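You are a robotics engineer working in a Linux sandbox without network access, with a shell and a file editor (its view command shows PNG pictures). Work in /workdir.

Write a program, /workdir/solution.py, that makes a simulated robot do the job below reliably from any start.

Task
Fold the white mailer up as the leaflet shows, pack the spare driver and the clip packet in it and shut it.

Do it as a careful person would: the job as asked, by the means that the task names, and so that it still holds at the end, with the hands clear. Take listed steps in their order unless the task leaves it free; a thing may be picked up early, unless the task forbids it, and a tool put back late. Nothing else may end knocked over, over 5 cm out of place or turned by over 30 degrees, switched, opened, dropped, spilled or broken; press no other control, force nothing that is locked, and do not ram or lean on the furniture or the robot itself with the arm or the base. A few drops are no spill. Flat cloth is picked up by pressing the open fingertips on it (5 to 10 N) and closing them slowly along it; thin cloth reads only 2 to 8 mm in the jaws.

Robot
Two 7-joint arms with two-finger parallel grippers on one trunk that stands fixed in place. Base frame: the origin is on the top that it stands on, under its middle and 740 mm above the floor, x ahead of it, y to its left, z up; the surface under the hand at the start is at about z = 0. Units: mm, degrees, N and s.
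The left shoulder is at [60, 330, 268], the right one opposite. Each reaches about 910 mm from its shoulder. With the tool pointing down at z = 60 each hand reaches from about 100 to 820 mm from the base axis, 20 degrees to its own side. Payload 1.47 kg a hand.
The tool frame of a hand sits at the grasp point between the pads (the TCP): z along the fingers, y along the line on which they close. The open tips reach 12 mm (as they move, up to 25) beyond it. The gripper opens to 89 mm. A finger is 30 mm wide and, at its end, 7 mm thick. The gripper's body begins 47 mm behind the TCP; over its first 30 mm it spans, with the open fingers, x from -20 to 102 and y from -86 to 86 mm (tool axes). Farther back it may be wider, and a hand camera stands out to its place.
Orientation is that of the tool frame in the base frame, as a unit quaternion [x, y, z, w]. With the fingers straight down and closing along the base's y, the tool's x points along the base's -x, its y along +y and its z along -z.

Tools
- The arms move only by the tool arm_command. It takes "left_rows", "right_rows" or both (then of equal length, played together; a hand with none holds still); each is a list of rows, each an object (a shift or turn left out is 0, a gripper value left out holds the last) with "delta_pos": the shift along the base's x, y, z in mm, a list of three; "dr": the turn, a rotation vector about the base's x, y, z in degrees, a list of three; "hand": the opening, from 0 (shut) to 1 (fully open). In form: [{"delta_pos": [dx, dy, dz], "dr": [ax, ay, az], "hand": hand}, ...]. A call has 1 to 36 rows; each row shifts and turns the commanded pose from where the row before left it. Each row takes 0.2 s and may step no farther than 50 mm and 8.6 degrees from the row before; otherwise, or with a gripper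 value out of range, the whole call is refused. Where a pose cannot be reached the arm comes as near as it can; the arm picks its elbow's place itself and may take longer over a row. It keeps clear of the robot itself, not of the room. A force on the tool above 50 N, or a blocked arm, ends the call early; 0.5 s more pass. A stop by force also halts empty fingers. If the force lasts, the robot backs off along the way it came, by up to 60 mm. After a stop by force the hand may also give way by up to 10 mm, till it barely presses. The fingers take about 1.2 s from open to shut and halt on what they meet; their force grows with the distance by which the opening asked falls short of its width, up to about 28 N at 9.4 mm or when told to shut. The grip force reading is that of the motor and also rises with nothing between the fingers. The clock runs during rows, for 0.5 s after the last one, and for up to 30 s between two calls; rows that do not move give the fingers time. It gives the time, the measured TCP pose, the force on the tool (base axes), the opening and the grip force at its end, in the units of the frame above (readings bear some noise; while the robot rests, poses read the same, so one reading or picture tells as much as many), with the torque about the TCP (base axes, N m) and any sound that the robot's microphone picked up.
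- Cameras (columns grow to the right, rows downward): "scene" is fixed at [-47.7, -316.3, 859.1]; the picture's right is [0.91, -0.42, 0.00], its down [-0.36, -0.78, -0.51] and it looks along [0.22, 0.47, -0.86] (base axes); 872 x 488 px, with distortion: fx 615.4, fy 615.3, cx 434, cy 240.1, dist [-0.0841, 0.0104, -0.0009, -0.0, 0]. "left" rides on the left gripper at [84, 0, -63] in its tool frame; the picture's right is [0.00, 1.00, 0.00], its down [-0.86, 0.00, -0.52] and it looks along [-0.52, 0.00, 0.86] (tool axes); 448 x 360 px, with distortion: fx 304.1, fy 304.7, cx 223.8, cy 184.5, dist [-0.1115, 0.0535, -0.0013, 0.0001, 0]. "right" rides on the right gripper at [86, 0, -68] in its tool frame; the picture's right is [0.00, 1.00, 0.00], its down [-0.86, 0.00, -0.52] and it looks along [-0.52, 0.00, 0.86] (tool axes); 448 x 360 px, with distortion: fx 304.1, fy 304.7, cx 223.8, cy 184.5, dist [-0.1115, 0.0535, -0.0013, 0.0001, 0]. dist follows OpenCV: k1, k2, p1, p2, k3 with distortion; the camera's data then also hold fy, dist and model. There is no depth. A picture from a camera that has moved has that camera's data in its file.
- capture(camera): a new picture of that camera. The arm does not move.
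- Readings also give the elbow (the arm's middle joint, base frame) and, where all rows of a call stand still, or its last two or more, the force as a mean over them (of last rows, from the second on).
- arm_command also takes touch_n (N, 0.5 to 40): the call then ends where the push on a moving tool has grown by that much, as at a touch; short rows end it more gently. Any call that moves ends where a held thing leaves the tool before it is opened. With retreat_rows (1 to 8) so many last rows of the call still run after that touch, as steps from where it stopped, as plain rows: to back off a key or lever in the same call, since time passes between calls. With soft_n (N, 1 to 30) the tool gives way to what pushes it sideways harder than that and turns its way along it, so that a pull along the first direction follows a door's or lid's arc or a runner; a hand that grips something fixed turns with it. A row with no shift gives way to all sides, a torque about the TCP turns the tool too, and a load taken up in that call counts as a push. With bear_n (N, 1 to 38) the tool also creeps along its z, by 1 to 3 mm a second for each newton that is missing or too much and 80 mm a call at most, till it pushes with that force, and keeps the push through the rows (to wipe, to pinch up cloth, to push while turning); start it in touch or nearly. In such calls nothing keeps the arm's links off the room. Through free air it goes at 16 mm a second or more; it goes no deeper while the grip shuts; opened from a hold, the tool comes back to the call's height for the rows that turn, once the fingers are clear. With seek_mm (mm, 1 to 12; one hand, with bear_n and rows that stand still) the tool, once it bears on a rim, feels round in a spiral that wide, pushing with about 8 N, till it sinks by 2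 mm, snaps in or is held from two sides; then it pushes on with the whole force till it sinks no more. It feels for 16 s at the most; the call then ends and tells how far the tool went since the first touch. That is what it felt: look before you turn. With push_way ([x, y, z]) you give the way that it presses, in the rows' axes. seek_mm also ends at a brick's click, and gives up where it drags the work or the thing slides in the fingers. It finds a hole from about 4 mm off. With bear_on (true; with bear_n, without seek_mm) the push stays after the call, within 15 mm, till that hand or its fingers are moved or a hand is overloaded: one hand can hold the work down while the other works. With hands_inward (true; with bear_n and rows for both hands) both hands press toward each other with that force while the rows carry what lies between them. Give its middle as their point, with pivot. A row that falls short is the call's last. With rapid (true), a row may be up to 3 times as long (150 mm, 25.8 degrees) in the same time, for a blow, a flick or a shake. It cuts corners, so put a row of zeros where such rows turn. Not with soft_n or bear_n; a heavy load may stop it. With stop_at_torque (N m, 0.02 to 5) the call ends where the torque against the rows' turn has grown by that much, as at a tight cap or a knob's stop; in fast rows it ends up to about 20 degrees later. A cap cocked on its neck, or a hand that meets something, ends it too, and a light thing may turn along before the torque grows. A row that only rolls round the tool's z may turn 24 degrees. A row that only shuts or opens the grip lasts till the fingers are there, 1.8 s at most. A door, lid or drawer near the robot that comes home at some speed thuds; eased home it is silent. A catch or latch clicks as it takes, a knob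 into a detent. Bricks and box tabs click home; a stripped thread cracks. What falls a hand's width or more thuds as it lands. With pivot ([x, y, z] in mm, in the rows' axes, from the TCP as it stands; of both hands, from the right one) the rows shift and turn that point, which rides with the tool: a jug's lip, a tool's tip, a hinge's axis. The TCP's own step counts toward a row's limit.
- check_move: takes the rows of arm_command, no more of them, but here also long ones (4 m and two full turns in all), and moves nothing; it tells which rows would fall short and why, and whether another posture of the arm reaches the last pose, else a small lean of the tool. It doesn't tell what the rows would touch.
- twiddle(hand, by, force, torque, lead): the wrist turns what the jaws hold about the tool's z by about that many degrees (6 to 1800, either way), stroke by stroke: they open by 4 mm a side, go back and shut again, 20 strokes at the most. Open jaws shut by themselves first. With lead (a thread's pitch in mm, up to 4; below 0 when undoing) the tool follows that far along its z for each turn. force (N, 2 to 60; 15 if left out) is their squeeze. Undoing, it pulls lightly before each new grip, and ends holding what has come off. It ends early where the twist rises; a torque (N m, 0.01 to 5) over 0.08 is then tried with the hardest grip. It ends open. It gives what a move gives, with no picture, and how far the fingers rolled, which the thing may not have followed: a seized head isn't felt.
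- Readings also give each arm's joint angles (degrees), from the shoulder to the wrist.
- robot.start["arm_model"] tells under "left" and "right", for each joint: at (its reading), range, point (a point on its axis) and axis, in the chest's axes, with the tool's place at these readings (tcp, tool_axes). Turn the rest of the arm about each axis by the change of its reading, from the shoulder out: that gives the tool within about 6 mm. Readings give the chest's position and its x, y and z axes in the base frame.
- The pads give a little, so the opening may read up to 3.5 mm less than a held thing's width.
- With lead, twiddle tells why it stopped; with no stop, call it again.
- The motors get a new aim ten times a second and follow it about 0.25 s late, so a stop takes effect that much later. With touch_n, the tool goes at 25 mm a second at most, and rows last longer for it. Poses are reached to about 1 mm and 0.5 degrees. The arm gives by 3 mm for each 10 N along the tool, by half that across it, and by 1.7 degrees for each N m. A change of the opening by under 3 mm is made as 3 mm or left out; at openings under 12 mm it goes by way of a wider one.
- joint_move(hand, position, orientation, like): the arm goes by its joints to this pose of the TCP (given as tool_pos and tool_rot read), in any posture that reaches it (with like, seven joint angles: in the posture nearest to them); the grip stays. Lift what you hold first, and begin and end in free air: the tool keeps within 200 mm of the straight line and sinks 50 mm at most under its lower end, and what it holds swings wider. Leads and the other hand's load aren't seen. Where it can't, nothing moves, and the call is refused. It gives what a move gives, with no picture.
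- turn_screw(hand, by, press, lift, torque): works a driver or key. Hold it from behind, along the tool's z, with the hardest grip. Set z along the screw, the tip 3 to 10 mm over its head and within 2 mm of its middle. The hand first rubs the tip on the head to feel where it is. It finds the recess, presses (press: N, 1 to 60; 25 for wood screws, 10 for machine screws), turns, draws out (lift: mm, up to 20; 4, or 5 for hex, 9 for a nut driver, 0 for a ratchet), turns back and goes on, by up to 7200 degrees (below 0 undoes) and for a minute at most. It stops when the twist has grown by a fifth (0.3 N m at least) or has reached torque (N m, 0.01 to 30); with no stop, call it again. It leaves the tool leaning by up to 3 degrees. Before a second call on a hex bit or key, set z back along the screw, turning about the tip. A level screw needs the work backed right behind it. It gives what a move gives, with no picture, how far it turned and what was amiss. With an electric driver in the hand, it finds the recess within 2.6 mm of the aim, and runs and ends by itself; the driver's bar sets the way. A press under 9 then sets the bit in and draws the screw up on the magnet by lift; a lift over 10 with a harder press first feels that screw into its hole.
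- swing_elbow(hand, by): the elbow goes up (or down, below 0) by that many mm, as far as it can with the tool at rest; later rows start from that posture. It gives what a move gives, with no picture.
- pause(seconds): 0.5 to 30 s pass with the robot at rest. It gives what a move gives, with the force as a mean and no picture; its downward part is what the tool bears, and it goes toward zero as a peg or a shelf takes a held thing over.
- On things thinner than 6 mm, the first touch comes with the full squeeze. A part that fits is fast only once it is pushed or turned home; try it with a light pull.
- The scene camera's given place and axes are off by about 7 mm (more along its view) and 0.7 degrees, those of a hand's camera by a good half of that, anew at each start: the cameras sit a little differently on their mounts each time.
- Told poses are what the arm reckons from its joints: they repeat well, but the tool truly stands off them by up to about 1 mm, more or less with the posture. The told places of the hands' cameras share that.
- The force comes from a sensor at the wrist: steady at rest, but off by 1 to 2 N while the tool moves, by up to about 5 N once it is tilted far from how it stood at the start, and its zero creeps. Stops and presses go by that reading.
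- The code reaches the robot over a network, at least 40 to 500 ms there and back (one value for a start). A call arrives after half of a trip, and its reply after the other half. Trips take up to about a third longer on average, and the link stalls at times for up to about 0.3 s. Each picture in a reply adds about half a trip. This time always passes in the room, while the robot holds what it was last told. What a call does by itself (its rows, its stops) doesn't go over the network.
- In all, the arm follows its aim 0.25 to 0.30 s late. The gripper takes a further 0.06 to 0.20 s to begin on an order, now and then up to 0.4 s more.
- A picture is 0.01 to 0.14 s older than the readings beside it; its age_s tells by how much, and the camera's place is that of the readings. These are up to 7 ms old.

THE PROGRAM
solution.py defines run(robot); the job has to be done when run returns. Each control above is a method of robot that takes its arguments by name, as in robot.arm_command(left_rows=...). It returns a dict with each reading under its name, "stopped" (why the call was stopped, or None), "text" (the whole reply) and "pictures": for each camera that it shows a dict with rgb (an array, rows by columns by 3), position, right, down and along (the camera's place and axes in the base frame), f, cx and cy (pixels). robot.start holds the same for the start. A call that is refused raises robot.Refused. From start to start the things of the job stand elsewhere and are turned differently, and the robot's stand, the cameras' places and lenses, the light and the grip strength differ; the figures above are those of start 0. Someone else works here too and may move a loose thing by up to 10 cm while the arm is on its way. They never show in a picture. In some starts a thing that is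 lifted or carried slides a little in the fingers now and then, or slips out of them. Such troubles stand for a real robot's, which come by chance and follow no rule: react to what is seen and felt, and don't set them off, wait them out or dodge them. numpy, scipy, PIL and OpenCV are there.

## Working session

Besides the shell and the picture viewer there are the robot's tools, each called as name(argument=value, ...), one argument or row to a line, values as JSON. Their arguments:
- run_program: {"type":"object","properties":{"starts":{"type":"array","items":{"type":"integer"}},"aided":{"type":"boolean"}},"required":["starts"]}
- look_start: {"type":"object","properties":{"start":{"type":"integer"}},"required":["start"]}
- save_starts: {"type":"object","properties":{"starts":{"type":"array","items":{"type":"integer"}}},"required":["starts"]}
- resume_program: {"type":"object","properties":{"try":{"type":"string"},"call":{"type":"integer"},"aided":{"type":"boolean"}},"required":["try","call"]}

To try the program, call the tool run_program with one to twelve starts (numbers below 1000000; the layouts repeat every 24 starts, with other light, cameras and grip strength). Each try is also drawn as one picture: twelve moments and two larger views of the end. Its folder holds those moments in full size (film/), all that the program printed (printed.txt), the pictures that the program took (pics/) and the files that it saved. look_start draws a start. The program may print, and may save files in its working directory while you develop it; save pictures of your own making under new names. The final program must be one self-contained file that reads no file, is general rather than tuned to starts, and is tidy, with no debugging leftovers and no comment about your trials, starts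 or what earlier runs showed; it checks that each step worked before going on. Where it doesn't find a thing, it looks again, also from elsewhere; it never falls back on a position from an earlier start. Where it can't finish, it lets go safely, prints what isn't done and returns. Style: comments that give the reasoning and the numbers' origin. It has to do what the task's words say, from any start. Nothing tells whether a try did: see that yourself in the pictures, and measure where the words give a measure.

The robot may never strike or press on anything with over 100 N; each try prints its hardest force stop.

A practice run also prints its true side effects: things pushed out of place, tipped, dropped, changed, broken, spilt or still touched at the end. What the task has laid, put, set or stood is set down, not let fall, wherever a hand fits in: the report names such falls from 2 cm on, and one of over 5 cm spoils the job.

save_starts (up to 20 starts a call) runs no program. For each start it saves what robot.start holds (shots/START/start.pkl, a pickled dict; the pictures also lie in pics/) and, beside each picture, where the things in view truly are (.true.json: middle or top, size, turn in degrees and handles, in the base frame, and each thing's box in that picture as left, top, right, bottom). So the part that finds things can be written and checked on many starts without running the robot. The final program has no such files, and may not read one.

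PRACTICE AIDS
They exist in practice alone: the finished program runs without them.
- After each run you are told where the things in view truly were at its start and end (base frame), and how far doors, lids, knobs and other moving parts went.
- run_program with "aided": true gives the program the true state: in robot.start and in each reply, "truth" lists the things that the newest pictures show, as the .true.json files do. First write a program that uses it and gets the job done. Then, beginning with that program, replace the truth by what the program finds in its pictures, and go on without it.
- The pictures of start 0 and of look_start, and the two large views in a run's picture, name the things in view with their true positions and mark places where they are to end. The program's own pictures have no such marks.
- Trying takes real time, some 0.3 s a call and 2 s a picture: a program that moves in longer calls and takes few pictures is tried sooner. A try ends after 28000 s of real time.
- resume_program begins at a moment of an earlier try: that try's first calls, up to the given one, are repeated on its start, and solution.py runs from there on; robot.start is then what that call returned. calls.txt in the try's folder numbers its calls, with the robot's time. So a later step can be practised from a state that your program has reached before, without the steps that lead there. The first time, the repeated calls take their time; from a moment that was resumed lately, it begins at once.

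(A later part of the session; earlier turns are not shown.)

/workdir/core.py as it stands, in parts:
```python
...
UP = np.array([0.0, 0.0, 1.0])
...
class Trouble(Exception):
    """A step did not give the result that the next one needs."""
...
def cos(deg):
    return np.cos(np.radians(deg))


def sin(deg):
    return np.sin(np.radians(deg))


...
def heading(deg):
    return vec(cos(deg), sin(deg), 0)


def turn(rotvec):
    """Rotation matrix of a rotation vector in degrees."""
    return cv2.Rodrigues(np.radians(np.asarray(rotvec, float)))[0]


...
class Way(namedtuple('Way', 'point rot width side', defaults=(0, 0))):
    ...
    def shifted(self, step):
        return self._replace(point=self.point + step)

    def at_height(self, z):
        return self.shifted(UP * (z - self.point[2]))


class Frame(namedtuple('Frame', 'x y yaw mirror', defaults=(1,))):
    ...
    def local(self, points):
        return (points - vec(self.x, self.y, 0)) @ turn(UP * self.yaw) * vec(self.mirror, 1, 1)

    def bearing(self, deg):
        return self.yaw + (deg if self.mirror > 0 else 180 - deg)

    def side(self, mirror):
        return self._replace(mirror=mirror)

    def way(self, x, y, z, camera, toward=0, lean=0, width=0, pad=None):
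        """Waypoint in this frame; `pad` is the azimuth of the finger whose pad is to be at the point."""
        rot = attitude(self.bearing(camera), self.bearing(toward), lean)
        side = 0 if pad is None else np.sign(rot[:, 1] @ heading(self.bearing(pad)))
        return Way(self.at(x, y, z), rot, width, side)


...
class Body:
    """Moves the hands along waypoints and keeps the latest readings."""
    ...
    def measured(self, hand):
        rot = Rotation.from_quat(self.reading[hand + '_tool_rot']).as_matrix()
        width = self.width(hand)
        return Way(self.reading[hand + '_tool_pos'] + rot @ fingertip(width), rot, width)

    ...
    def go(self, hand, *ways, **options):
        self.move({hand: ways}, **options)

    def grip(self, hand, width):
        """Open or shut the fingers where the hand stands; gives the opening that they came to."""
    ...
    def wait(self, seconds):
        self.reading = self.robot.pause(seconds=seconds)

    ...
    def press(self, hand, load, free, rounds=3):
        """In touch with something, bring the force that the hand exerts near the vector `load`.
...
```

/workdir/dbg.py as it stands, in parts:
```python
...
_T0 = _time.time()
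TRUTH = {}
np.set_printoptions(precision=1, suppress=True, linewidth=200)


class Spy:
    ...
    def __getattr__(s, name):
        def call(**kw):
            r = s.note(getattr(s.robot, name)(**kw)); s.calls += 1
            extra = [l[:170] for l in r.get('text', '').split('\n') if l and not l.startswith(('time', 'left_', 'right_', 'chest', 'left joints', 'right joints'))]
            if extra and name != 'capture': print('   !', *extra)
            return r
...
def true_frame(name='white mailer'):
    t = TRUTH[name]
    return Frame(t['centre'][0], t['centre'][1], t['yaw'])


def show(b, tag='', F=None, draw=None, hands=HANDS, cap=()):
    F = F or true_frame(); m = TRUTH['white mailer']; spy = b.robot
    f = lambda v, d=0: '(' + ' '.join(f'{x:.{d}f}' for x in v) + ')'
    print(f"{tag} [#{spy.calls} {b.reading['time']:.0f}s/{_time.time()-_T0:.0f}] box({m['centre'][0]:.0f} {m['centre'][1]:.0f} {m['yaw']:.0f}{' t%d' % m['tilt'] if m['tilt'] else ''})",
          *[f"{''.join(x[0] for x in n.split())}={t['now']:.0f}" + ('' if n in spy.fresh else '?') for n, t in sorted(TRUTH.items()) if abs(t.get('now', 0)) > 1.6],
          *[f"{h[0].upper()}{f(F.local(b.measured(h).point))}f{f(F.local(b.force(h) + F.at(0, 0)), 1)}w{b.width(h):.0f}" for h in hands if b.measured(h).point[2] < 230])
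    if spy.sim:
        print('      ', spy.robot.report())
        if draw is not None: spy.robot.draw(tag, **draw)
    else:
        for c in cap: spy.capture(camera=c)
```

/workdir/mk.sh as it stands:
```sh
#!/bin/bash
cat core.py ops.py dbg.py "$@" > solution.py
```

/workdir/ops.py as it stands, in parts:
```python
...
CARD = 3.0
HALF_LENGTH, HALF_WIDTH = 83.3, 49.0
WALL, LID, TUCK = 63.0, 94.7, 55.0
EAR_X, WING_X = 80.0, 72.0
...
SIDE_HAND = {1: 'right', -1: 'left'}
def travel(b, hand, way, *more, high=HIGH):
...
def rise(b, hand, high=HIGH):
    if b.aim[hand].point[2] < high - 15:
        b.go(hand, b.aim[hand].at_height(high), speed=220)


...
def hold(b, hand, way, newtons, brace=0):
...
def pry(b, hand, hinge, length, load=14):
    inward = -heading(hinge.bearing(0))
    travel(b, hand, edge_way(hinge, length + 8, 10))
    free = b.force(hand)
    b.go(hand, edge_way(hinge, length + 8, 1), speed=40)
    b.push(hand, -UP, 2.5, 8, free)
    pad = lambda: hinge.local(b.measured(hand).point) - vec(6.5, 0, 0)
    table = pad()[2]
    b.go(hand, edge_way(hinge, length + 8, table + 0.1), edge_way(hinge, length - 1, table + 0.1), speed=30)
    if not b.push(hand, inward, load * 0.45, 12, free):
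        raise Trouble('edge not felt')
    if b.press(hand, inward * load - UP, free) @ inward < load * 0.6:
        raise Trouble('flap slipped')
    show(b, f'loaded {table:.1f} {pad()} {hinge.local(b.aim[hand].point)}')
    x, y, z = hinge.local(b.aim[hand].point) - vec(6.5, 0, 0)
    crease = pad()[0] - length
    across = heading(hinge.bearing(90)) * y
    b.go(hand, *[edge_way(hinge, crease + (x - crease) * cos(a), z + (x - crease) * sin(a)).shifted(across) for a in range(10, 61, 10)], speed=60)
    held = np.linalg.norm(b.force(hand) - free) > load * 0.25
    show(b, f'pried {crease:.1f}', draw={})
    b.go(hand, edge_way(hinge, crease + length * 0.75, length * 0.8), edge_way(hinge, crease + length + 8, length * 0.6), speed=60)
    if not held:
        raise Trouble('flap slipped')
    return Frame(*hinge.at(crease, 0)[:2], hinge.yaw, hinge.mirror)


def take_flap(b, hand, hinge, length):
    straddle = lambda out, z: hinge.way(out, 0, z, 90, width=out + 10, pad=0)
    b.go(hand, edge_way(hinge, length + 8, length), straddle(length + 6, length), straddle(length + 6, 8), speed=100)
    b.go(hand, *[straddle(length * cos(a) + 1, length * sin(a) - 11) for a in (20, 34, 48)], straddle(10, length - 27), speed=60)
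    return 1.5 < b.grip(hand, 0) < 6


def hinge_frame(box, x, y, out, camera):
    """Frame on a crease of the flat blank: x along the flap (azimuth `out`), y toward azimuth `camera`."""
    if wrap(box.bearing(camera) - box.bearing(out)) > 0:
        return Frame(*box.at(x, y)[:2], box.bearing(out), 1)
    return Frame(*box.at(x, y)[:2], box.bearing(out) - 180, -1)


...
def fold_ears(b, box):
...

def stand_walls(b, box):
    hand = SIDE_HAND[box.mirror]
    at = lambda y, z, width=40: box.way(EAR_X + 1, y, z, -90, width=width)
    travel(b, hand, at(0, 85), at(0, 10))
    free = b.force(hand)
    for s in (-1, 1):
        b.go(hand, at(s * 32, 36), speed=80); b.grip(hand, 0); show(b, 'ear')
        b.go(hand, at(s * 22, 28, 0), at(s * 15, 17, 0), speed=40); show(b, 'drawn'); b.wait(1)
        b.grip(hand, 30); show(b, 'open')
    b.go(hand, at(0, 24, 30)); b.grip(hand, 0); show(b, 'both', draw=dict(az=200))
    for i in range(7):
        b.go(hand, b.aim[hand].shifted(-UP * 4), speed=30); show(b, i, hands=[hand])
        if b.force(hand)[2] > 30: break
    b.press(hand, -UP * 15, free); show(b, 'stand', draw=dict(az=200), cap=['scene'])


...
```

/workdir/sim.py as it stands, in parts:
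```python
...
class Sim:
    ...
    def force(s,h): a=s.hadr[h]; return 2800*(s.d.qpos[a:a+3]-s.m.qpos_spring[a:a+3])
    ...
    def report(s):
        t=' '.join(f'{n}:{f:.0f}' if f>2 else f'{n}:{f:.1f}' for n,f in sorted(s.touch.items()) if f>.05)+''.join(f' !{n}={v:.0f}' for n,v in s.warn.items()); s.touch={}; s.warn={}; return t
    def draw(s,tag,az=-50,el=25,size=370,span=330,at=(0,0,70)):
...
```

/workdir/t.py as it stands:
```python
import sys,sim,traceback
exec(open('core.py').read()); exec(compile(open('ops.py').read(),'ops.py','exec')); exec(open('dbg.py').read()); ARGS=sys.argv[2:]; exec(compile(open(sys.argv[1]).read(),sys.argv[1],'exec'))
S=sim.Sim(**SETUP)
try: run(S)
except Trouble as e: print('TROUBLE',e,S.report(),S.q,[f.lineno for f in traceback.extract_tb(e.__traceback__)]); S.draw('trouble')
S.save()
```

```bash
cd /workdir && python3 - <<'E'
s=open('ops.py').read()
i=s.index('def stand_walls')
s=s[:i]+'''def swung(way, pivot, rotvec):
    """The waypoint turned about an axis through `pivot`."""
    return way._replace(point=pivot + turn(rotvec) @ (way.point - pivot), rot=turn(rotvec) @ way.rot)


def stand_walls(b, box):
    hand = SIDE_HAND[box.mirror]
    at = lambda y, z, lean, width=30: box.way(EAR_X + 0.5, y, z, -90, -90, lean, width)
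    travel(b, hand, at(-30, 85, 25), at(0, 10, 0))
    free = b.force(hand)
    for s, lean in ((-1, 27), (1, 0)):
        b.go(hand, at(s * 30, 27, lean), speed=80); b.grip(hand, 0); show(b, 'ear')
        b.go(hand, *[swung(b.aim[hand], box.at(0, s * HALF_WIDTH, CARD / 2), heading(box.yaw) * s * a) for a in (9, 18, 27)], speed=40); show(b, 'drawn'); b.wait(1)
        b.grip(hand, 30); show(b, 'open')
    b.go(hand, at(1, 27, 8)); b.grip(hand, 0); show(b, 'both', draw=dict(az=200))
    for i in range(7):
        b.go(hand, b.aim[hand].shifted(-UP * 4), speed=30); show(b, i, hands=[hand])
        if b.force(hand)[2] > 36: break
    b.press(hand, -UP * 10, free); show(b, 'stand', draw=dict(az=200), cap=['scene'])


def raise_side(b, box):
    hand = SIDE_HAND[box.mirror]
    hinge = hinge_frame(box, 151, 0, 0, -90)
    pry(b, hand, hinge, 65, 6); show(b, 'let go')
    print(take_flap(b, hand, hinge, 65)); show(b, 'taken')
    flat = b.aim[hand]
    arc = lambda a: flat.shifted(65 * (heading(box.bearing(0)) * (cos(a) - 1) + UP * sin(a)))
    b.go(hand, *map(arc, range(12, 85, 12)), speed=80); b.wait(2)
    b.go(hand, *map(arc, (72, 60, 48)), speed=80); b.grip(hand, 30); b.go(hand, b.aim[hand].at_height(135)); show(b, 'released')


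def roll_side(b, box):
    hand = SIDE_HAND[box.mirror]
    at = lambda x, z, width=30, lean=0: box.way(x, -12, z, -90, 0, lean, width, pad=180)
    arc = lambda a, *more: (round(90 + 84 * cos(a)), round(84 * sin(a)), *more)
    for ps in (((180, 135), (180, 60), arc(45), arc(58), arc(70), arc(82), arc(94, 34, 4), arc(108, 44, 8), arc(122, 54, 12)), ((42, 56, 52, 12), (48, 42, 42, 8), (58, 32, 30, 3))):
        b.go(hand, *[at(*p) for p in ps], speed=80); show(b, ps[-1], draw=dict(az=-90), hands=[hand])
    b.go(hand, box.way(72, 20, 30, -90, -90, 32, 27), speed=40); show(b, 'leant', draw={})


def latch_side(b, box):
    hand = SIDE_HAND[box.mirror]
    b.go(hand, box.way(79.5, 20, 30, -90, -90, 32, 12), speed=20); show(b, 'closed')
    for i in range(10):
        b.go(hand, b.aim[hand].shifted(-UP * 3)); show(b, i, hands=[hand])
        if b.force(hand)[2] > 30 or 'click' in b.reading['text']: break
    b.grip(hand, 0); show(b, 'squeezed', cap=['scene'])
    b.go(hand, b.aim[hand].at_height(b.measured(hand).point[2]))
    b.grip(hand, 40); show(b, 'open'); b.go(hand, b.aim[hand].at_height(60), box.way(80, -14, 110, -90, width=40)); show(b, 'up', cap=['scene', hand])
'''
open('ops.py','w').write(s)
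E
cat > e11.py <<'E'
SETUP=dict(k=0,box=(304,0,-93),items=[(203,370,0),(270,-450,0)],angles={'bw':(63,136),'fw':(65,128),'rbe':(87,150),'rfe':(84,147)})
def run(robot):
    b=Body(Spy(robot)); rise(b,'left'); rise(b,'right')
    fold_ears(b,true_frame().side(-1)); box=true_frame()
    hold(b, 'left', box.way(-45, 0, 0, 180, 150, 10), 22, heading(box.bearing(0)) * 3)
    raise_side(b,true_frame()); roll_side(b,true_frame())
    stand_walls(b,true_frame().side(-1)); latch_side(b,true_frame())
    b.grip('left',40); rise(b,'left'); b.wait(3); show(b,'free',cap=['scene'])
E
python3 t.py e11.py | cut -c1-250 | tail -n +21 | sed -E 's/ [lr][bf]e=(8[4-9]|9[01])//g'
```

```text
       L.finger~b:25 R.pad~riw:32 R.pad~riwt:45 rfe~row:0.5
(45, 71, 54, 12) [#44 75s/11] box(305 -0 -93) bw=63 fw=67 llw=-3 l=-2 riw=89 row=83 rwt=9 R(71 -13 66)f(-0.3 0.2 1.6)w54
       L.finger~b:23 R.finger~riw:4 R.pad~riw:3 R.rib~riw:2 R.slant~riwt:3 rbe~row:0.1 rfe~row:0.6
(58, 32, 30, 3) [#45 76s/12] box(305 -1 -93) bw=62 fw=66 llw=-3 l=-2 riw=137 row=90 rwt=11 R(71 -13 32)f(-1.4 -0.3 2.2)w30
       L.finger~b:26 R.pad~riw:4 R.pad~row:3 rbe~riw:1.4 rbe~row:0.7 rfe~riw:13 rfe~row:3
leant [#46 77s/12] box(306 -1 -92) bw=62 fw=66 llw=-3 l=-2 riw=136 row=90 rwt=19 L(-44 -1 5)f(1.2 0.9 21.2)w0 R(71 16 31)f(-0.7 -1.3 2.6)w28
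       L.finger~b:23 R.pad~riw:5 R.pad~row:4 rbe~riw:11 rbe~row:7 rfe~riw:14 rfe~row:9
ear [#52 85s/15] box(306 -1 -93) bw=62 fw=65 llw=-3 l=-2 riw=136 row=90 rwt=19 L(-80 -31 27)f(0.6 0.1 0.4)w2 R(71 18 30)f(-0.5 -0.0 -0.2)w28
       L.finger~b:7 L.pad~lfe:59 R.pad~riw:6 R.pad~row:15 rbe~riw:13 rbe~row:9 rfe~riw:17 rfe~row:8
drawn [#53 86s/15] box(317 -2 -93) bw=61 fw=72 llw=-3 l=-2 riw=134 row=90 rwt=21 L(-81 -33 18)f(-0.8 -0.9 6.5)w0 R(70 7 31)f(-0.6 0.2 3.2)w28
       L.pad~lfe:61 R.pad~riw:8 R.pad~row:13 rbe~riw:16 rbe~row:10 rfe~riw:24 rfe~row:18 rfe~rwt:9
open [#55 88s/16] box(318 -2 -93) bw=60 fw=71 llw=-3 l=-2 riw=133 row=90 rwt=21 L(-81 -34 16)f(0.0 0.0 0.0)w30 R(71 6 30)f(-0.2 0.2 1.2)w28
       L.pad~lfe:61 R.pad~riw:6 R.pad~row:4 rbe~riw:7 rbe~row:7 rfe~riw:22 rfe~row:17 rfe~rwt:9
ear [#57 91s/17] box(318 -1 -92) bw=61 fw=71 llw=-3 l=-2 riw=133 row=90 rwt=22 L(-80 18 27)f(1.4 -1.2 -0.5)w3 R(71 5 30)f(-1.5 1.3 1.0)w28
       L.pad~lbe:57 R.pad~riw:3 R.pad~row:3 rbe~riw:3 rbe~row:3 rfe~riw:16 rfe~row:15 rfe~rwt:4
drawn [#58 92s/17] box(315 -1 -91) bw=72 fw=71 llw=-3 l=-2 riw=129 row=90 rwt=27 L(-80 14 18)f(-0.3 3.7 6.2)w3 R(72 6 30)f(0.0 -1.2 -0.5)w28
       L.pad~lbe:58 R.pad~riw:3 R.pad~row:4 rbe~riw:15 rbe~row:13 rbe~rwt:11 rfe~riw:15 rfe~row:11 rfe~rwt:3
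open [#60 94s/18] box(315 -1 -91) bw=72 fw=70 lfe=79 llw=-3 l=-2 riw=129 row=90 rwt=27 L(-80 13 16)f(-0.0 -0.0 0.0)w30 R(72 6 30)f(-0.1 -0.3 0.4)w28
       L.finger~lfe:4 L.pad~lbe:57 R.pad~riw:3 R.pad~row:4 rbe~riw:14 rbe~row:4 rbe~rwt:11 rfe~riw:6 rfe~row:4 rfe~rwt:1.9
both [#62 96s/19] box(315 -1 -92) bw=72 fw=70 llw=-3 l=-2 riw=129 row=90 rwt=27 L(-80 -8 27)f(0.6 0.7 -0.1)w3 R(71 7 30)f(-0.9 -0.6 0.6)w28
       L.pad~lfe:57 R.pad~riw:3 R.pad~row:3 rbe~riw:14 rbe~row:4 rbe~rwt:11 rfe~riw:6 rfe~row:4 rfe~rwt:1.3
0 [#63 97s/19] box(315 -1 -92) bw=72 fw=71 llw=-3 l=-2 riw=129 row=90 rwt=27 L(-80 -8 26)f(0.5 0.9 8.8)w3
       L.pad~lfe:57 R.pad~riw:3 R.pad~row:2 rbe~riw:13 rbe~row:4 rbe~rwt:10 rfe~riw:6 rfe~row:4 rfe~rwt:2
1 [#64 97s/19] box(315 -1 -92) bw=72 fw=71 llw=-3 l=-2 riw=129 row=90 rwt=27 L(-80 -7 26)f(0.5 1.8 18.3)w3
       L.pad~lfe:57 R.pad~riw:3 R.pad~row:3 rbe~riw:13 rbe~row:3 rbe~rwt:9 rfe~riw:7 rfe~row:4 rfe~rwt:4
2 [#65 98s/19] box(315 -1 -92) bw=72 fw=72 llw=-3 l=-2 riw=129 row=90 rwt=27 L(-80 -7 25)f(0.5 3.0 27.1)w3
       L.pad~lfe:57 R.pad~riw:3 R.pad~row:3 rbe~riw:12 rbe~row:3 rbe~rwt:9 rfe~riw:10 rfe~row:3 rfe~rwt:7
3 [#66 99s/20] box(314 -1 -92) bw=72 fw=73 llw=-3 l=-2 riw=128 row=90 rwt=28 L(-80 -6 23)f(0.5 4.1 34.2)w3
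       L.pad~lfe:58 R.pad~riw:3 R.pad~row:3 rbe~riw:11 rbe~row:3 rbe~rwt:8 rfe~riw:15 rfe~row:3 rfe~rwt:13
4 [#67 99s/20] box(314 -1 -92) bw=72 fw=74 llw=-3 l=-2 riw=128 row=90 rwt=28 L(-80 -6 17)f(0.5 3.4 27.2)w3
       L.pad~lfe:59 R.pad~riw:3 R.pad~row:3 rbe~riw:10 rbe~row:2 rbe~rwt:7 rfe~riw:18 rfe~row:2 rfe~rwt:14
5 [#68 100s/20] box(314 -1 -92) bw=72 fw=75 llw=-3 l=-2 riw=127 row=90 rwt=28 L(-80 -6 16)f(0.6 3.9 34.9)w3
       L.pad~lfe:59 R.pad~riw:5 R.pad~row:6 rbe~riw:9 rbe~row:1.3 rbe~rwt:7 rfe~riw:21 rfe~row:4 rfe~rwt:15
6 [#69 100s/20] box(314 -1 -92) bw=72 fw=75 llw=-3 l=-2 riw=127 row=90 rwt=29 L(-80 -6 12)f(0.7 4.2 34.9)w3
       L.pad~lfe:61 R.pad~riw:4 R.pad~row:3 rbe~riw:7 rbe~row:0.1 rbe~rwt:7 rfe~riw:21 rfe~row:3 rfe~rwt:16
stand [#72 102s/21] box(314 -1 -92) bw=72 fw=76 llw=-3 l=-2 riw=126 row=90 rwt=30 L(-80 -6 12)f(0.0 0.0 10.2)w3 R(71 9 31)f(-0.4 0.3 1.9)w28
       L.pad~lfe:57 R.pad~riw:3 R.pad~row:3 rbe~riw:6 rbe~rwt:6 rfe~riw:17 rfe~row:3 rfe~rwt:14
closed [#73 103s/22] box(320 -1 -89 t1) bw=72 fw=76 lfe=93 llw=-3 l=-2 riw=127 row=90 rwt=45 L(-79 -7 12)f(4.4 2.2 9.8)w3 R(78 9 30)f(-5.1 -2.5 0.4)w14
       L.pad~lfe:58 R.pad~riw:13 R.pad~row:9 rbe~riw:48 rbe~row:21 rbe~rwt:34 rfe~riw:79 rfe~row:14 rfe~rwt:92
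0 [#74 104s/22] box(320 -1 -89) bw=72 fw=76 lfe=93 llw=-3 l=-2 riw=125 row=90 rwt=49 R(79 9 28)f(-3.0 -2.8 3.4)w14
       L.pad~lfe:58 R.pad~riw:9 R.pad~row:5 rbe~riw:35 rbe~row:12 rbe~rwt:32 rfe~riw:59 rfe~row:5 rfe~rwt:86
1 [#75 105s/22] box(319 -1 -89) bw=72 fw=76 lfe=92 llw=-3 l=-2 riw=124 row=90 rwt=51 R(79 10 26)f(-2.2 -2.3 5.1)w13
       L.pad~lfe:58 R.pad~riw:7 R.pad~row:4 rbe~riw:28 rbe~row:6 rbe~rwt:30 rfe~riw:49 rfe~row:0.7 rfe~rwt:84
2 [#76 105s/22] box(319 -1 -89) bw=72 fw=76 lfe=92 llw=-3 l=-2 riw=122 row=90 rwt=53 R(79 10 24)f(-2.3 -1.6 9.3)w13
       L.pad~lfe:58 R.body~rwt:7 R.pad~riw:6 R.pad~row:4 rbe~riw:26 rbe~row:6 rbe~rwt:28 rfe~riw:48 rfe~rwt:81
3 [#77 106s/22] box(319 -1 -89) bw=72 fw=76 lfe=92 llw=-3 l=-2 riw=121 row=90 rwt=54 R(80 10 24)f(-2.2 -1.6 16.7)w13
       L.pad~lfe:58 R.body~rwt:13 R.pad~riw:5 R.pad~row:4 rbe~riw:22 rbe~row:5 rbe~rwt:26 rfe~riw:43 rfe~rwt:78
4 [#78 106s/22] box(319 -1 -89) bw=72 fw=76 lfe=92 llw=-3 l=-2 riw=120 row=90 rwt=56 R(80 10 23)f(-2.2 -1.8 24.0)w13
       L.pad~lfe:58 R.body~rwt:19 R.pad~riw:5 R.pad~row:4 rbe~riw:20 rbe~row:5 rbe~rwt:24 rfe~riw:39 rfe~rwt:76
5 [#79 107s/22] box(319 -1 -89) bw=71 fw=76 lfe=92 llw=-3 l=-2 riw=118 row=90 rwt=58 R(80 10 23)f(-2.2 -2.0 31.2)w13
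       L.pad~lfe:58 R.body~rwt:26 R.pad~riw:5 R.pad~row:5 rbe~riw:18 rbe~row:4 rbe~rwt:23 rfe~riw:37 rfe~rwt:76
squeezed [#80 108s/23] box(319 -1 -90) bw=69 fw=77 lfe=92 llw=-3 l=-2 riw=122 row=90 rwt=58 L(-79 -6 11)f(3.2 4.4 6.8)w3 R(80 11 23)f(1.4 -2.0 30.4)w8
       L.pad~lfe:58 R.body~rwt:46 R.pad~riw:32 R.pad~row:37 rbe~riw:69 rbe~row:32 rbe~rwt:34 rfe~riw:126 rfe~rwt:128
open [#82 110s/24] box(318 -0 -91) bw=70 fw=77 llw=-3 l=-2 riw=111 row=90 rwt=52 L(-79 -7 10)f(0.4 4.0 5.6)w3 R(81 13 25)f(-0.3 -1.8 6.6)w40
       L.pad~lfe:59 R.body~rwt:31 R.pad~riw:36 R.pad~row:33 rbe~riw:84 rbe~row:36 rbe~rwt:32 rfe~riw:93 rfe~row:11 rfe~rwt:131
up [#83 111s/24] box(315 -1 -92) bw=70 fw=78 llw=-3 l=-2 riw=81 row=55 rwt=32 L(-80 -6 10)f(-0.1 0.5 4.1)w3 R(80 -15 110)f(-0.0 -0.0 -0.0)w40
       L.pad~lfe:60 R.body~rwt:3 R.pad~riw:3 R.pad~rwt:0.4 rbe~row:0.5 rfe~riw:10 rfe~row:3 rfe~rwt:11
free [#86 117s/24] box(315 -1 -92) bw=70 fw=74 llw=-3 l=-2 riw=81 row=55 rwt=32 R(80 -15 110)f(0.0 -0.0 0.0)w40
       L.pad~lfe:48
```

```bash
cd /workdir && python3 - <<'E'
s=open('ops.py').read()
s=s.replace("        if b.force(hand)[2] > 36: break\n","        if b.force(hand)[2] > 40 or max(TRUTH['back wall']['now'], TRUTH['front wall']['now']) > 87: break\n")
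s=s.replace("for i in range(7):\n        b.go(hand, b.aim[hand].shifted(-UP * 4)","for i in range(10):\n        b.go(hand, b.aim[hand].shifted(-UP * 3)")
i=s.index('def raise_side')
s=s[:i]+'''def raise_side(b, box):
    hand = SIDE_HAND[box.mirror]
    hinge = hinge_frame(box, 151, 0, 0, -90)
    pry(b, hand, hinge, 65, 6); show(b, 'let go')
    print(take_flap(b, hand, hinge_frame(box, 151, -14, 0, -90), 65)); show(b, 'taken')
    flat = b.aim[hand]
    b.go(hand, *[flat.shifted(65 * (heading(box.bearing(0)) * (cos(a) - 1) + UP * sin(a))) for a in range(15, 91, 15)], speed=80); show(b, 'up')
    at = lambda a, width=0, up=0: box.way(HALF_LENGTH + WALL * cos(a), -14, 3.5 + WALL * sin(a) + up, -90, width=width)
    b.grip(hand, 13); b.go(hand, at(88, 13), speed=50); show(b, 'deep'); b.grip(hand, 0); show(b, 'shut', draw=dict(az=-90))
    b.go(hand, *map(at, (75, 60, 45, 30, 15, 2)), speed=80); show(b, 'down', draw=dict(az=-90)); b.wait(3)
    b.go(hand, *map(at, (15, 30, 45, 60, 75)), speed=80); show(b, 'again'); b.go(hand, at(60), at(48)); b.grip(hand, 30); b.go(hand, b.aim[hand].at_height(135)); show(b, 'released')


def roll_side(b, box):
    hand = SIDE_HAND[box.mirror]
    at = lambda x, z, width=30, lean=0: box.way(x, -14, z, -90, 0, lean, width, pad=180)
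    arc = lambda a, *more: (round(90 + 84 * cos(a)), round(84 * sin(a)), *more)
    for ps in (((180, 135), (180, 60), arc(45), arc(58), arc(70), arc(82)), (arc(94, 34, 4), arc(108, 44, 8), arc(122, 54, 12)), ((42, 56, 52, 12), (48, 42, 42, 8), (58, 32, 30, 3))):
        b.go(hand, *[at(*p) for p in ps], speed=80); show(b, ps[-1], draw=dict(az=-90), hands=[hand])
    b.go(hand, box.way(80, -14, 14, -90, width=16)); show(b, 'near'); b.grip(hand, 0); show(b, 'squeezed')


def latch_side(b, box):
    hand = SIDE_HAND[box.mirror]
    b.grip(hand, 13)
    b.go(hand, box.way(79.5, 20, 30, -90, -90, 32, 13), speed=40); show(b, 'leant')
    for i in range(10):
        b.go(hand, b.aim[hand].shifted(-UP * 3)); show(b, i, hands=[hand])
        if b.force(hand)[2] > 30 or 'click' in b.reading['text']: break
    b.grip(hand, 0); show(b, 'squeezed', cap=['scene'])
    b.go(hand, b.aim[hand].at_height(b.measured(hand).point[2]))


def leave_side(b, box):
    hand = SIDE_HAND[box.mirror]
    b.grip(hand, 40); b.go(hand, b.aim[hand].at_height(60), box.way(80, -14, 110, -90, width=40)); show(b, 'up', cap=['scene', hand])
'''
open('ops.py','w').write(s)
s=open('dbg.py').read()
s=s.replace("if abs(t.get('now', 0)) > 1.6]","if abs(t.get('now', 0) - SHOWN.get(n, 0)) > 0.9 and not SHOWN.update({n: t['now']})]").replace("TRUTH = {}\n","TRUTH = {}\nSHOWN = {}\nHEARD = []\n").replace("            if extra and name","            if 'click' in r.get('text', ''): HEARD.append(s.calls)\n            if extra and name")
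open('dbg.py','w').write(s)
s=open('sim.py').read()
s=s.replace("if f>.05)","if f>.5 and not ('.pad' in n and f>15))")
open('sim.py','w').write(s)
E
cat > e11.py <<'E'
SETUP=dict(k=0,box=(304,0,-93),items=[(203,370,0),(270,-450,0)],angles={'bw':(63,136),'fw':(65,128),'rbe':(87,150),'rfe':(84,147)})
def run(robot):
    b=Body(Spy(robot)); rise(b,'left'); rise(b,'right')
    fold_ears(b,true_frame().side(-1)); box=true_frame()
    stand_walls(b,true_frame().side(-1))
    raise_side(b,true_frame()); roll_side(b,true_frame())
    if not HEARD: latch_side(b,true_frame())
    leave_side(b,true_frame())
    b.grip('left',40); rise(b,'left'); b.wait(3); show(b,'free',cap=['scene'])
E
python3 t.py e11.py | cut -c1-250 | tail -n +11
```

```text
ear [#22 43s/6] box(305 0 -94) fw=65 lfe=89 L(-80 -33 27)f(-0.9 -0.9 0.1)w3 R(170 -3 2)f(-0.5 -0.0 29.1)w60
       R.finger~riw:50
drawn [#23 45s/8] box(308 -0 -94) fw=90 L(-81 -27 17)f(-2.0 -2.9 2.2)w3 R(171 -6 2)f(1.0 0.7 29.1)w60
       R.finger~riw:37 R.pad~riw:2
open [#25 47s/8] box(309 -0 -95) fw=77 lfe=84 L(-79 -28 16)f(-0.0 0.0 0.0)w30 R(171 -4 2)f(1.3 1.0 29.1)w60
       R.finger~riw:30
ear [#27 49s/9] box(309 0 -95 t1) lbe=92 riw=2 row=-3 L(-80 22 27)f(3.4 -1.2 -0.7)w3 R(171 -4 2)f(0.6 0.9 29.1)w60
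       R.finger~riw:29
drawn [#28 50s/10] box(309 1 -95) bw=90 fw=67 lfe=82 low=-1 L(-79 13 15)f(1.8 0.6 -1.0)w3 R(171 -4 2)f(-0.3 0.8 29.1)w60
       L.body~lfe:7 L.finger~lfe:4 L.link~lfe:2 R.finger~riw:29
open [#30 52s/10] box(308 1 -95) bw=79 fw=68 lbe=86 lfe=79 low=0 row=-2 L(-80 14 16)f(0.0 -0.0 0.0)w30 R(171 -3 2)f(-0.5 0.8 29.1)w60
       L.body~lfe:4 L.link~lfe:3 R.finger~riw:29
both [#32 54s/11] box(308 1 -95) lfe=89 low=-1 riw=1 row=0 L(-80 -6 28)f(-3.8 0.3 0.9)w2 R(171 -3 2)f(-0.2 0.7 29.1)w60
       L.finger~lbe:0.6 R.finger~riw:29
0 [#33 55s/11] box(308 1 -94) lbe=88 low=-0 L(-80 -4 26)f(-3.5 1.2 4.0)w2
       R.finger~riw:29
1 [#34 56s/12] box(308 1 -94) fw=69 L(-80 -4 25)f(-3.7 1.2 11.4)w3
       L.finger~lbe:0.7 L.pad~lbe:7 R.finger~riw:29
2 [#35 56s/12] box(308 1 -94) L(-81 -4 25)f(-4.1 1.2 18.8)w2
       L.finger~lbe:0.7 L.pad~lbe:11 R.finger~riw:29
3 [#36 57s/12] box(308 1 -94) L(-81 -4 24)f(-4.5 1.2 26.0)w2
       L.finger~lbe:0.7 R.finger~riw:29
4 [#37 57s/12] box(308 1 -94) L(-81 -4 24)f(-4.6 1.0 33.0)w3
       L.finger~lbe:1.0 R.finger~riw:29
5 [#38 58s/13] box(308 1 -94) fw=70 L(-81 -4 23)f(-4.6 0.5 39.4)w3
       L.finger~lbe:1.2 R.finger~riw:29
6 [#39 59s/13] box(308 1 -94) bw=82 L(-81 -5 21)f(-4.6 -1.9 42.8)w3
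       L.finger~lbe:1.2 R.finger~riw:29
stand [#42 60s/14] box(308 1 -94) lbe=87 L(-81 -6 22)f(-0.1 -0.4 11.1)w3 R(171 -6 2)f(0.0 0.6 29.1)w60
       L.finger~lbe:2 R.finger~riw:29
loaded 0.0 [62.7 -0.2  0.1] [67.6 -0.1 -0.2] [#53 71s/18] box(308 1 -95) bw=77 fw=72 lbe=85 L(-81 -7 21)f(-0.6 -0.7 8.5)w3 R(220 4 0)f(4.4 0.5 0.8)w0
       L.finger~lbe:8 L.pad~lbe:10 R.finger~riw:17 R.finger~riwt:5 R.finger~t:4
pried -2.3 [#54 73s/18] box(308 4 -94) lbe=86 riw=42 rwt=16 L(-80 -6 21)f(-5.0 -1.3 7.8)w3 R(191 1 56)f(3.2 0.7 3.0)w0
       L.finger~lbe:13 R.finger~riwt:10
let go [#55 74s/19] box(309 2 -94) bw=76 riw=20 rwt=9 L(-80 -7 20)f(-0.3 -0.9 7.1)w3 R(229 -1 39)f(-0.0 0.0 -0.0)w0
       L.finger~lbe:14 R.finger~riwt:4
True
taken [#58 81s/21] box(309 2 -94) riw=77 rwt=12 L(-81 -7 20)f(-0.9 -0.9 6.2)w3 R(153 -15 39)f(2.1 -0.5 0.7)w3
       L.finger~lbe:7
up [#59 84s/22] box(309 2 -94) rfe=88 riw=4 row=86 rwt=0 L(-80 -6 20)f(-0.8 -0.4 5.9)w3 R(88 -15 106)f(2.2 -0.8 6.6)w3
       L.finger~lbe:8
deep [#61 86s/22] box(309 4 -94) rfe=85 riw=77 row=45 rwt=17 L(-80 -6 20)f(-5.5 -0.3 5.6)w3 R(94 -15 73)f(15.0 -0.2 17.3)w23
       L.finger~lbe:6
shut [#62 87s/23] box(309 5 -94) riw=78 L(-79 -6 20)f(-6.1 -0.5 5.4)w3 R(95 -15 72)f(14.3 -0.2 16.3)w23
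       L.finger~lbe:4
down [#63 89s/23] box(307 6 -93) bw=75 fw=73 lbe=78 lfe=92 riw=89 row=0 rwt=1 L(-79 -2 18)f(-5.9 0.7 -0.3)w3 R(153 -16 7)f(6.7 -0.7 4.3)w0
       L.finger~lbe:7 R.finger~riw:6
again [#65 94s/25] box(313 5 -93 t1) fw=72 lfe=90 riw=17 row=73 L(-79 -9 18)f(-4.8 0.4 0.2)w2 R(105 -21 68)f(4.2 -0.1 10.7)w0
       R.finger~riw:3628 R.finger~rwt:45
released [#68 97s/26] box(334 1 -93) bw=74 fw=51 riw=33 row=41 rwt=3 L(-80 -30 18)f(0.0 0.1 -0.1)w3 R(127 -42 135)f(-0.0 0.0 -0.0)w30
       L.finger~lfe:234 R.finger~riw:3634 R.finger~rwt:96
(102, 83) [#69 101s/26] box(326 2 -93) fw=50 riw=63 row=66 rwt=4 R(118 -6 83)f(0.7 0.2 1.3)w30
       R.finger~riw:2 R.rib~riw:5 R.slant~riwt:3
(45, 71, 54, 12) [#70 103s/27] box(326 2 -93) rbe=90 rfe=90 riw=85 row=90 rwt=6 R(72 -6 66)f(0.7 0.0 1.4)w54
       R.finger~riw:1.8 R.pad~riw:1.8 rbe~rwt:1.5 rfe~row:1.0
(58, 32, 30, 3) [#71 104s/27] box(328 -0 -93) fw=46 riw=132 rwt=15 R(71 -8 32)f(-2.5 -0.4 2.4)w30
       R.pad~riw:6 R.pad~row:3 rbe~riw:25 rbe~row:6 rbe~rwt:7 rfe~row:0.7
near [#72 105s/28] box(330 -1 -93) bw=73 fw=42 riw=128 rwt=41 L(-80 -26 20)f(5.1 0.3 6.5)w2 R(77 -10 15)f(-3.0 0.1 1.8)w17
       R.pad~riw:9 R.pad~row:7 rbe~riw:78 rbe~row:24 rbe~rwt:70 rfe~row:0.8
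squeezed [#73 106s/28] box(332 2 -93 t1) bw=70 fw=41 lfe=91 rbe=91 rfe=89 riw=131 rwt=49 L(-80 -28 19)f(-1.5 -1.3 2.3)w3 R(82 -11 15)f(2.2 1.4 0.8)w4
       R.finger~rfe:56 R.finger~riw:3640 rbe~riw:150 rbe~row:58 rbe~rwt:198 rfe~riw:91 rfe~row:107
leant [#75 108s/29] box(370 1 -93 t27) bw=65 fw=27 liw=-1 low=4 lwt=-1 l=-6 rfe=91 riw=118 row=91 rwt=60 L(-80 -65 18)f(-3.8 2.6 0.9)w1 R(82 -19 30)f(3.7 -2.4 0.3)w12
       R.finger~rfe:60 R.finger~riw:3613 R.pad~rfe:8 rbe~riw:119 rbe~row:39 rbe~rwt:82 rfe~riw:68 rfe~row:68
0 [#76 109s/29] box(376 1 -93 t31) bw=66 fw=30 low=1 rbe=92 R(82 -24 27)f(4.1 -1.1 0.8)w13
       R.finger~riw:3633 R.pad~rfe:15 rbe~riw:24 rbe~row:41 rbe~rwt:18 rfe~riw:10 rfe~row:9
1 [#77 109s/29] box(381 1 -93 t33) fw=31 riw=117 R(82 -30 24)f(3.8 -2.2 -0.2)w12
       R.finger~riw:17 R.pad~rfe:4 rbe~riw:21 rbe~row:39 rbe~rwt:12 rfe~riw:0.8 rfe~row:9
2 [#78 110s/29] box(392 -4 -97 t35) fw=36 lfe=95 low=6 rbe=95 rfe=92 riw=95 row=92 rwt=75 R(80 -33 24)f(4.1 5.0 9.0)w13
       R.finger~riw:2130 R.link~riw:1034 R.rib~riw:157 R.slant~riw:951 rbe~riw:65 rbe~row:100 rbe~rwt:4 rfe~riw:1.5 rfe~row:180
3 [#79 110s/30] box(399 -7 -99 t37) bw=64 fw=40 rbe=93 riw=107 rwt=62 R(80 -36 24)f(4.8 9.7 15.2)w13
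       R.finger~fw:57 R.finger~riw:2107 R.link~riw:1251 R.rib~riw:1015 R.slant~riw:977 rbe~riw:21 rbe~row:36 rbe~rwt:26 rfe~row:74
4 [#80 111s/30] box(401 -6 -99 t39) bw=58 fw=37 lfe=66 low=4 rbe=94 rfe=93 riw=111 rwt=56 R(79 -40 21)f(-0.2 3.6 16.2)w15
       L.finger~lfe:58 L.rib~lfe:13 R.finger~fw:154 R.finger~riw:2123 R.link~riw:1030 R.rib~riw:188 R.slant~riw:939 rbe~riw:39 rbe~row:54 rfe~row:227
5 [#81 112s/30] box(401 -7 -97 t47) bw=48 fw=30 lfe=60 liw=-3 low=-2 lwt=-3 l=-8 rbe=104 rfe=101 riw=123 row=100 rwt=45 R(77 -43 20)f(0.6 3.6 22.1)w16
       L.rib~lfe:14 R.body~rwt:0.8 R.finger~fw:269 R.finger~riw:2121 R.link~riw:1042 R.link~rwt:119 R.rib~riw:177 R.slant~riw:949 rbe~riw:73 rbe~row:63 rbe~rwt:33 rfe~row:343
6 [#82 112s/30] box(407 -10 -98 t55) bw=47 fw=33 lfe=62 rbe=107 rfe=103 riw=125 row=101 rwt=38 R(75 -48 22)f(-0.3 3.3 36.3)w18
       R.body~rwt:79 R.finger~fw:128 R.finger~riw:2155 R.link~riw:1134 R.link~rwt:73 R.rib~riw:276 R.slant~riw:950 rbe~riw:7 rbe~row:22 rfe~row:239
squeezed [#83 113s/31] box(407 -10 -97 t59) bw=48 fw=35 lfe=63 rbe=108 riw=116 rwt=47 L(-80 -109 18)f(-0.0 0.0 -0.0)w0 R(75 -49 22)f(-0.2 5.8 35.6)w15
       R.body~rwt:131 R.finger~fw:110 R.finger~rfe:27 R.finger~riw:2302 R.link~riw:1013 R.rib~riw:204 R.slant~riw:1209 rbe~riw:13 rbe~row:26 rfe~row:309
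up [#86 117s/31] box(464 -60 -137 t5) bw=58 fw=49 lfe=66 low=-4 l=-12 rbe=89 rfe=87 riw=65 row=85 rwt=27 tf=-2 L(17 -210 18)f(0.0 0.0 -0.0)w0 R(79 -36 110)f(-0.0 0.1 -0.4)w41
       L.finger~lfe:13 R.body~rwt:100 R.finger~fw:56 R.finger~rfe:32 R.finger~riw:2155 R.finger~row:14 R.link~riw:1141 R.link~rwt:80 R.rib~riw:199 R.slant~riw:967 R.slant~rwt:39 b~riwt:32 rbe~riw:21 rbe~row:42 rfe~row:325 rfe~rwt:23
free [#89 122s/32] box(461 -40 -118 t14) fw=51 low=-3 rfe=76 riw=78 row=67 rwt=22 R(79 -47 110)f(0.1 -0.0 -0.3)w41
       R.finger~fw:2 R.finger~rfe:5 R.finger~riw:1277 R.link~riw:1266 R.pad~rwt:7 rfe~row:21
```

```bash
cd /workdir && python3 - <<'E'
s=open('ops.py').read()
i=s.index('def stand_walls'); j=s.index('def roll_side')
s=s[:i]+'''def draw_wall(b, box, s):
    hand = SIDE_HAND[box.mirror]
    at = lambda y, z, lean, width=30: box.way(EAR_X + 0.5, y, z, -90, -90, lean, width)
    way = at(s * 32, 29, 0 if s > 0 else 27)
    if s > 0: travel(b, hand, way.at_height(85), at(0, 10, 27))
    b.go(hand, way, speed=80); b.grip(hand, 0)
    b.go(hand, *[swung(b.aim[hand], box.at(0, s * HALF_WIDTH, CARD / 2), heading(box.yaw) * s * a) for a in (9, 18, 27)], speed=40); show(b, 'drawn'); b.wait(1)
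    b.grip(hand, 30); show(b, 'open')


def stand_walls(b, box):
    hand = SIDE_HAND[box.mirror]
    at = lambda y, z, lean, width=30: box.way(EAR_X + 0.5, y, z, -90, -90, lean, width)
    b.go(hand, at(1, 27, 8)); free = b.force(hand); b.grip(hand, 0); show(b, 'both', draw=dict(az=200))
    for i in range(10):
        b.go(hand, b.aim[hand].shifted(-UP * 3), speed=30); show(b, i, hands=[hand])
        if b.force(hand)[2] > 40 or max(TRUTH['back wall']['now'], TRUTH['front wall']['now']) > 88: break
    b.press(hand, -UP * 10, free); show(b, 'stand', draw=dict(az=200), cap=['scene'])


def raise_side(b, box):
    hand = SIDE_HAND[box.mirror]
    hinge = hinge_frame(box, 151, 0, 0, -90)
    pry(b, hand, hinge, 65, 6)
    if not take_flap(b, hand, hinge_frame(box, 151, -14, 0, -90), 65): raise Trouble('no flap')
    flat = b.aim[hand]
    arc = lambda a: flat.shifted(65 * (heading(box.bearing(0)) * (cos(a) - 1) + UP * sin(a)))
    b.go(hand, *map(arc, range(12, 85, 12)), speed=80); b.wait(2)
    b.go(hand, *map(arc, (72, 60, 48)), speed=80); b.grip(hand, 30); b.go(hand, b.aim[hand].at_height(135)); show(b, 'released')


'''+s[j:]
s=s.replace("""    b.go(hand, box.way(80, -14, 14, -90, width=16)); show(b, 'near'); b.grip(hand, 0); show(b, 'squeezed')\n""","")
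s=s.replace("""    b.grip(hand, 13)
    b.go(hand, box.way(79.5, 20, 30, -90, -90, 32, 13), speed=40); show(b, 'leant')""","""    b.go(hand, box.way(72, 20, 30, -90, -90, 32, 28), box.way(79.5, 20, 30, -90, -90, 32, 12), speed=40); show(b, 'leant')""")
s=s.replace("    show(b, f'loaded {table:.1f} {pad()} {hinge.local(b.aim[hand].point)}')\n","")
open('ops.py','w').write(s)
E
cat > e11.py <<'E'
SETUP=dict(k=0,box=(304,0,-93),items=[(203,370,0),(270,-450,0)],angles={'bw':(63,136),'fw':(65,128),'rbe':(87,150),'rfe':(84,147)})
def run(robot):
    b=Body(Spy(robot)); rise(b,'left'); rise(b,'right')
    fold_ears(b,true_frame().side(-1))
    for s in (1,-1): draw_wall(b,true_frame().side(-1),s)
    box=true_frame()
    hold(b, 'left', box.way(-45, 0, 0, 180, 170, 10), 22, heading(box.bearing(0)) * 3)
    raise_side(b,true_frame()); roll_side(b,true_frame()); latch_side(b,true_frame())
    leave_side(b,true_frame())
    rise(b,'left'); b.wait(3); show(b,'free',cap=['scene'])
E
python3 t.py e11.py | cut -c1-200 | grep -v '^    ' | tail -n +6; ./mk.sh e11.py
```

```text
drawn [#23 45s/6] box(304 0 -93) bw=89 lbe=90 L(-80 21 18)f(0.9 0.3 -0.4)w3 R(170 -5 2)f(-0.3 0.0 29.1)w60
open [#25 47s/6] box(304 0 -93) bw=79 lbe=86 L(-80 21 18)f(0.0 -0.0 0.0)w30 R(170 -5 2)f(-0.4 0.0 29.2)w60
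drawn [#28 50s/7] box(309 -0 -94) fw=90 lfe=89 L(-80 -29 19)f(-1.6 -2.8 2.1)w3 R(171 -7 2)f(0.7 0.7 29.1)w60
open [#30 52s/8] box(311 -0 -95) fw=77 lfe=84 L(-79 -31 18)f(-0.0 0.0 0.0)w30 R(171 -6 2)f(1.1 0.9 29.1)w60
pried -2.0 [#49 72s/10] box(311 -0 -95) riw=48 rwt=13 L(-45 0 5)f(-1.8 0.0 21.3)w0 R(189 -0 56)f(4.4 -0.2 5.5)w0
released [#58 87s/13] box(311 -0 -95) riw=37 row=43 rwt=2 L(-44 0 5)f(-0.5 0.1 21.2)w0 R(129 -14 135)f(-0.0 0.0 -0.0)w30
(102, 83) [#59 91s/14] box(311 -1 -95) riw=58 row=69 rwt=4 R(116 -14 84)f(1.0 0.0 1.9)w30
(45, 71, 54, 12) [#60 93s/14] box(311 -1 -95) rfe=88 riw=88 row=84 rwt=9 R(70 -14 66)f(-0.2 -0.6 1.6)w54
(58, 32, 30, 3) [#61 94s/15] box(311 -1 -95) rbe=90 rfe=90 riw=131 row=90 rwt=16 R(71 -14 33)f(-2.4 -0.5 3.8)w30
leant [#62 96s/16] box(312 -2 -94) riw=127 rwt=45 L(-45 0 5)f(2.2 1.0 21.4)w0 R(78 17 29)f(-3.0 -0.8 -1.3)w14
0 [#63 97s/17] box(312 -2 -94) riw=125 rwt=49 R(78 18 29)f(-1.3 0.7 4.6)w13
1 [#64 97s/17] box(313 -2 -93) riw=124 rwt=51 R(79 15 25)f(-0.8 0.7 3.8)w13
2 [#65 98s/17] box(313 -2 -93) riw=122 rwt=53 R(79 15 24)f(-1.1 0.0 9.2)w13
3 [#66 98s/17] box(313 -2 -93) riw=121 rwt=54 R(79 15 24)f(-1.1 -0.2 16.6)w13
4 [#67 99s/17] box(313 -2 -93) riw=119 rwt=56 R(79 15 23)f(-1.0 -0.5 23.7)w13
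5 [#68 100s/17] box(313 -2 -93) riw=117 rwt=59 R(79 15 23)f(-0.8 -0.7 30.8)w13
squeezed [#69 100s/18] box(313 -2 -93) bw=82 fw=79 riw=118 rwt=62 L(-45 0 5)f(1.7 1.5 21.3)w0 R(81 15 23)f(5.0 0.4 30.0)w8
up [#72 104s/19] box(312 -1 -94) bw=79 fw=77 rbe=88 rfe=86 riw=76 row=54 rwt=34 L(-45 0 5)f(0.0 1.5 21.2)w0 R(80 -14 110)f(-0.0 -0.0 -0.0)w40
free [#74 109s/19] box(312 -1 -94) R(80 -14 110)f(0.0 -0.0 0.0)w40
```

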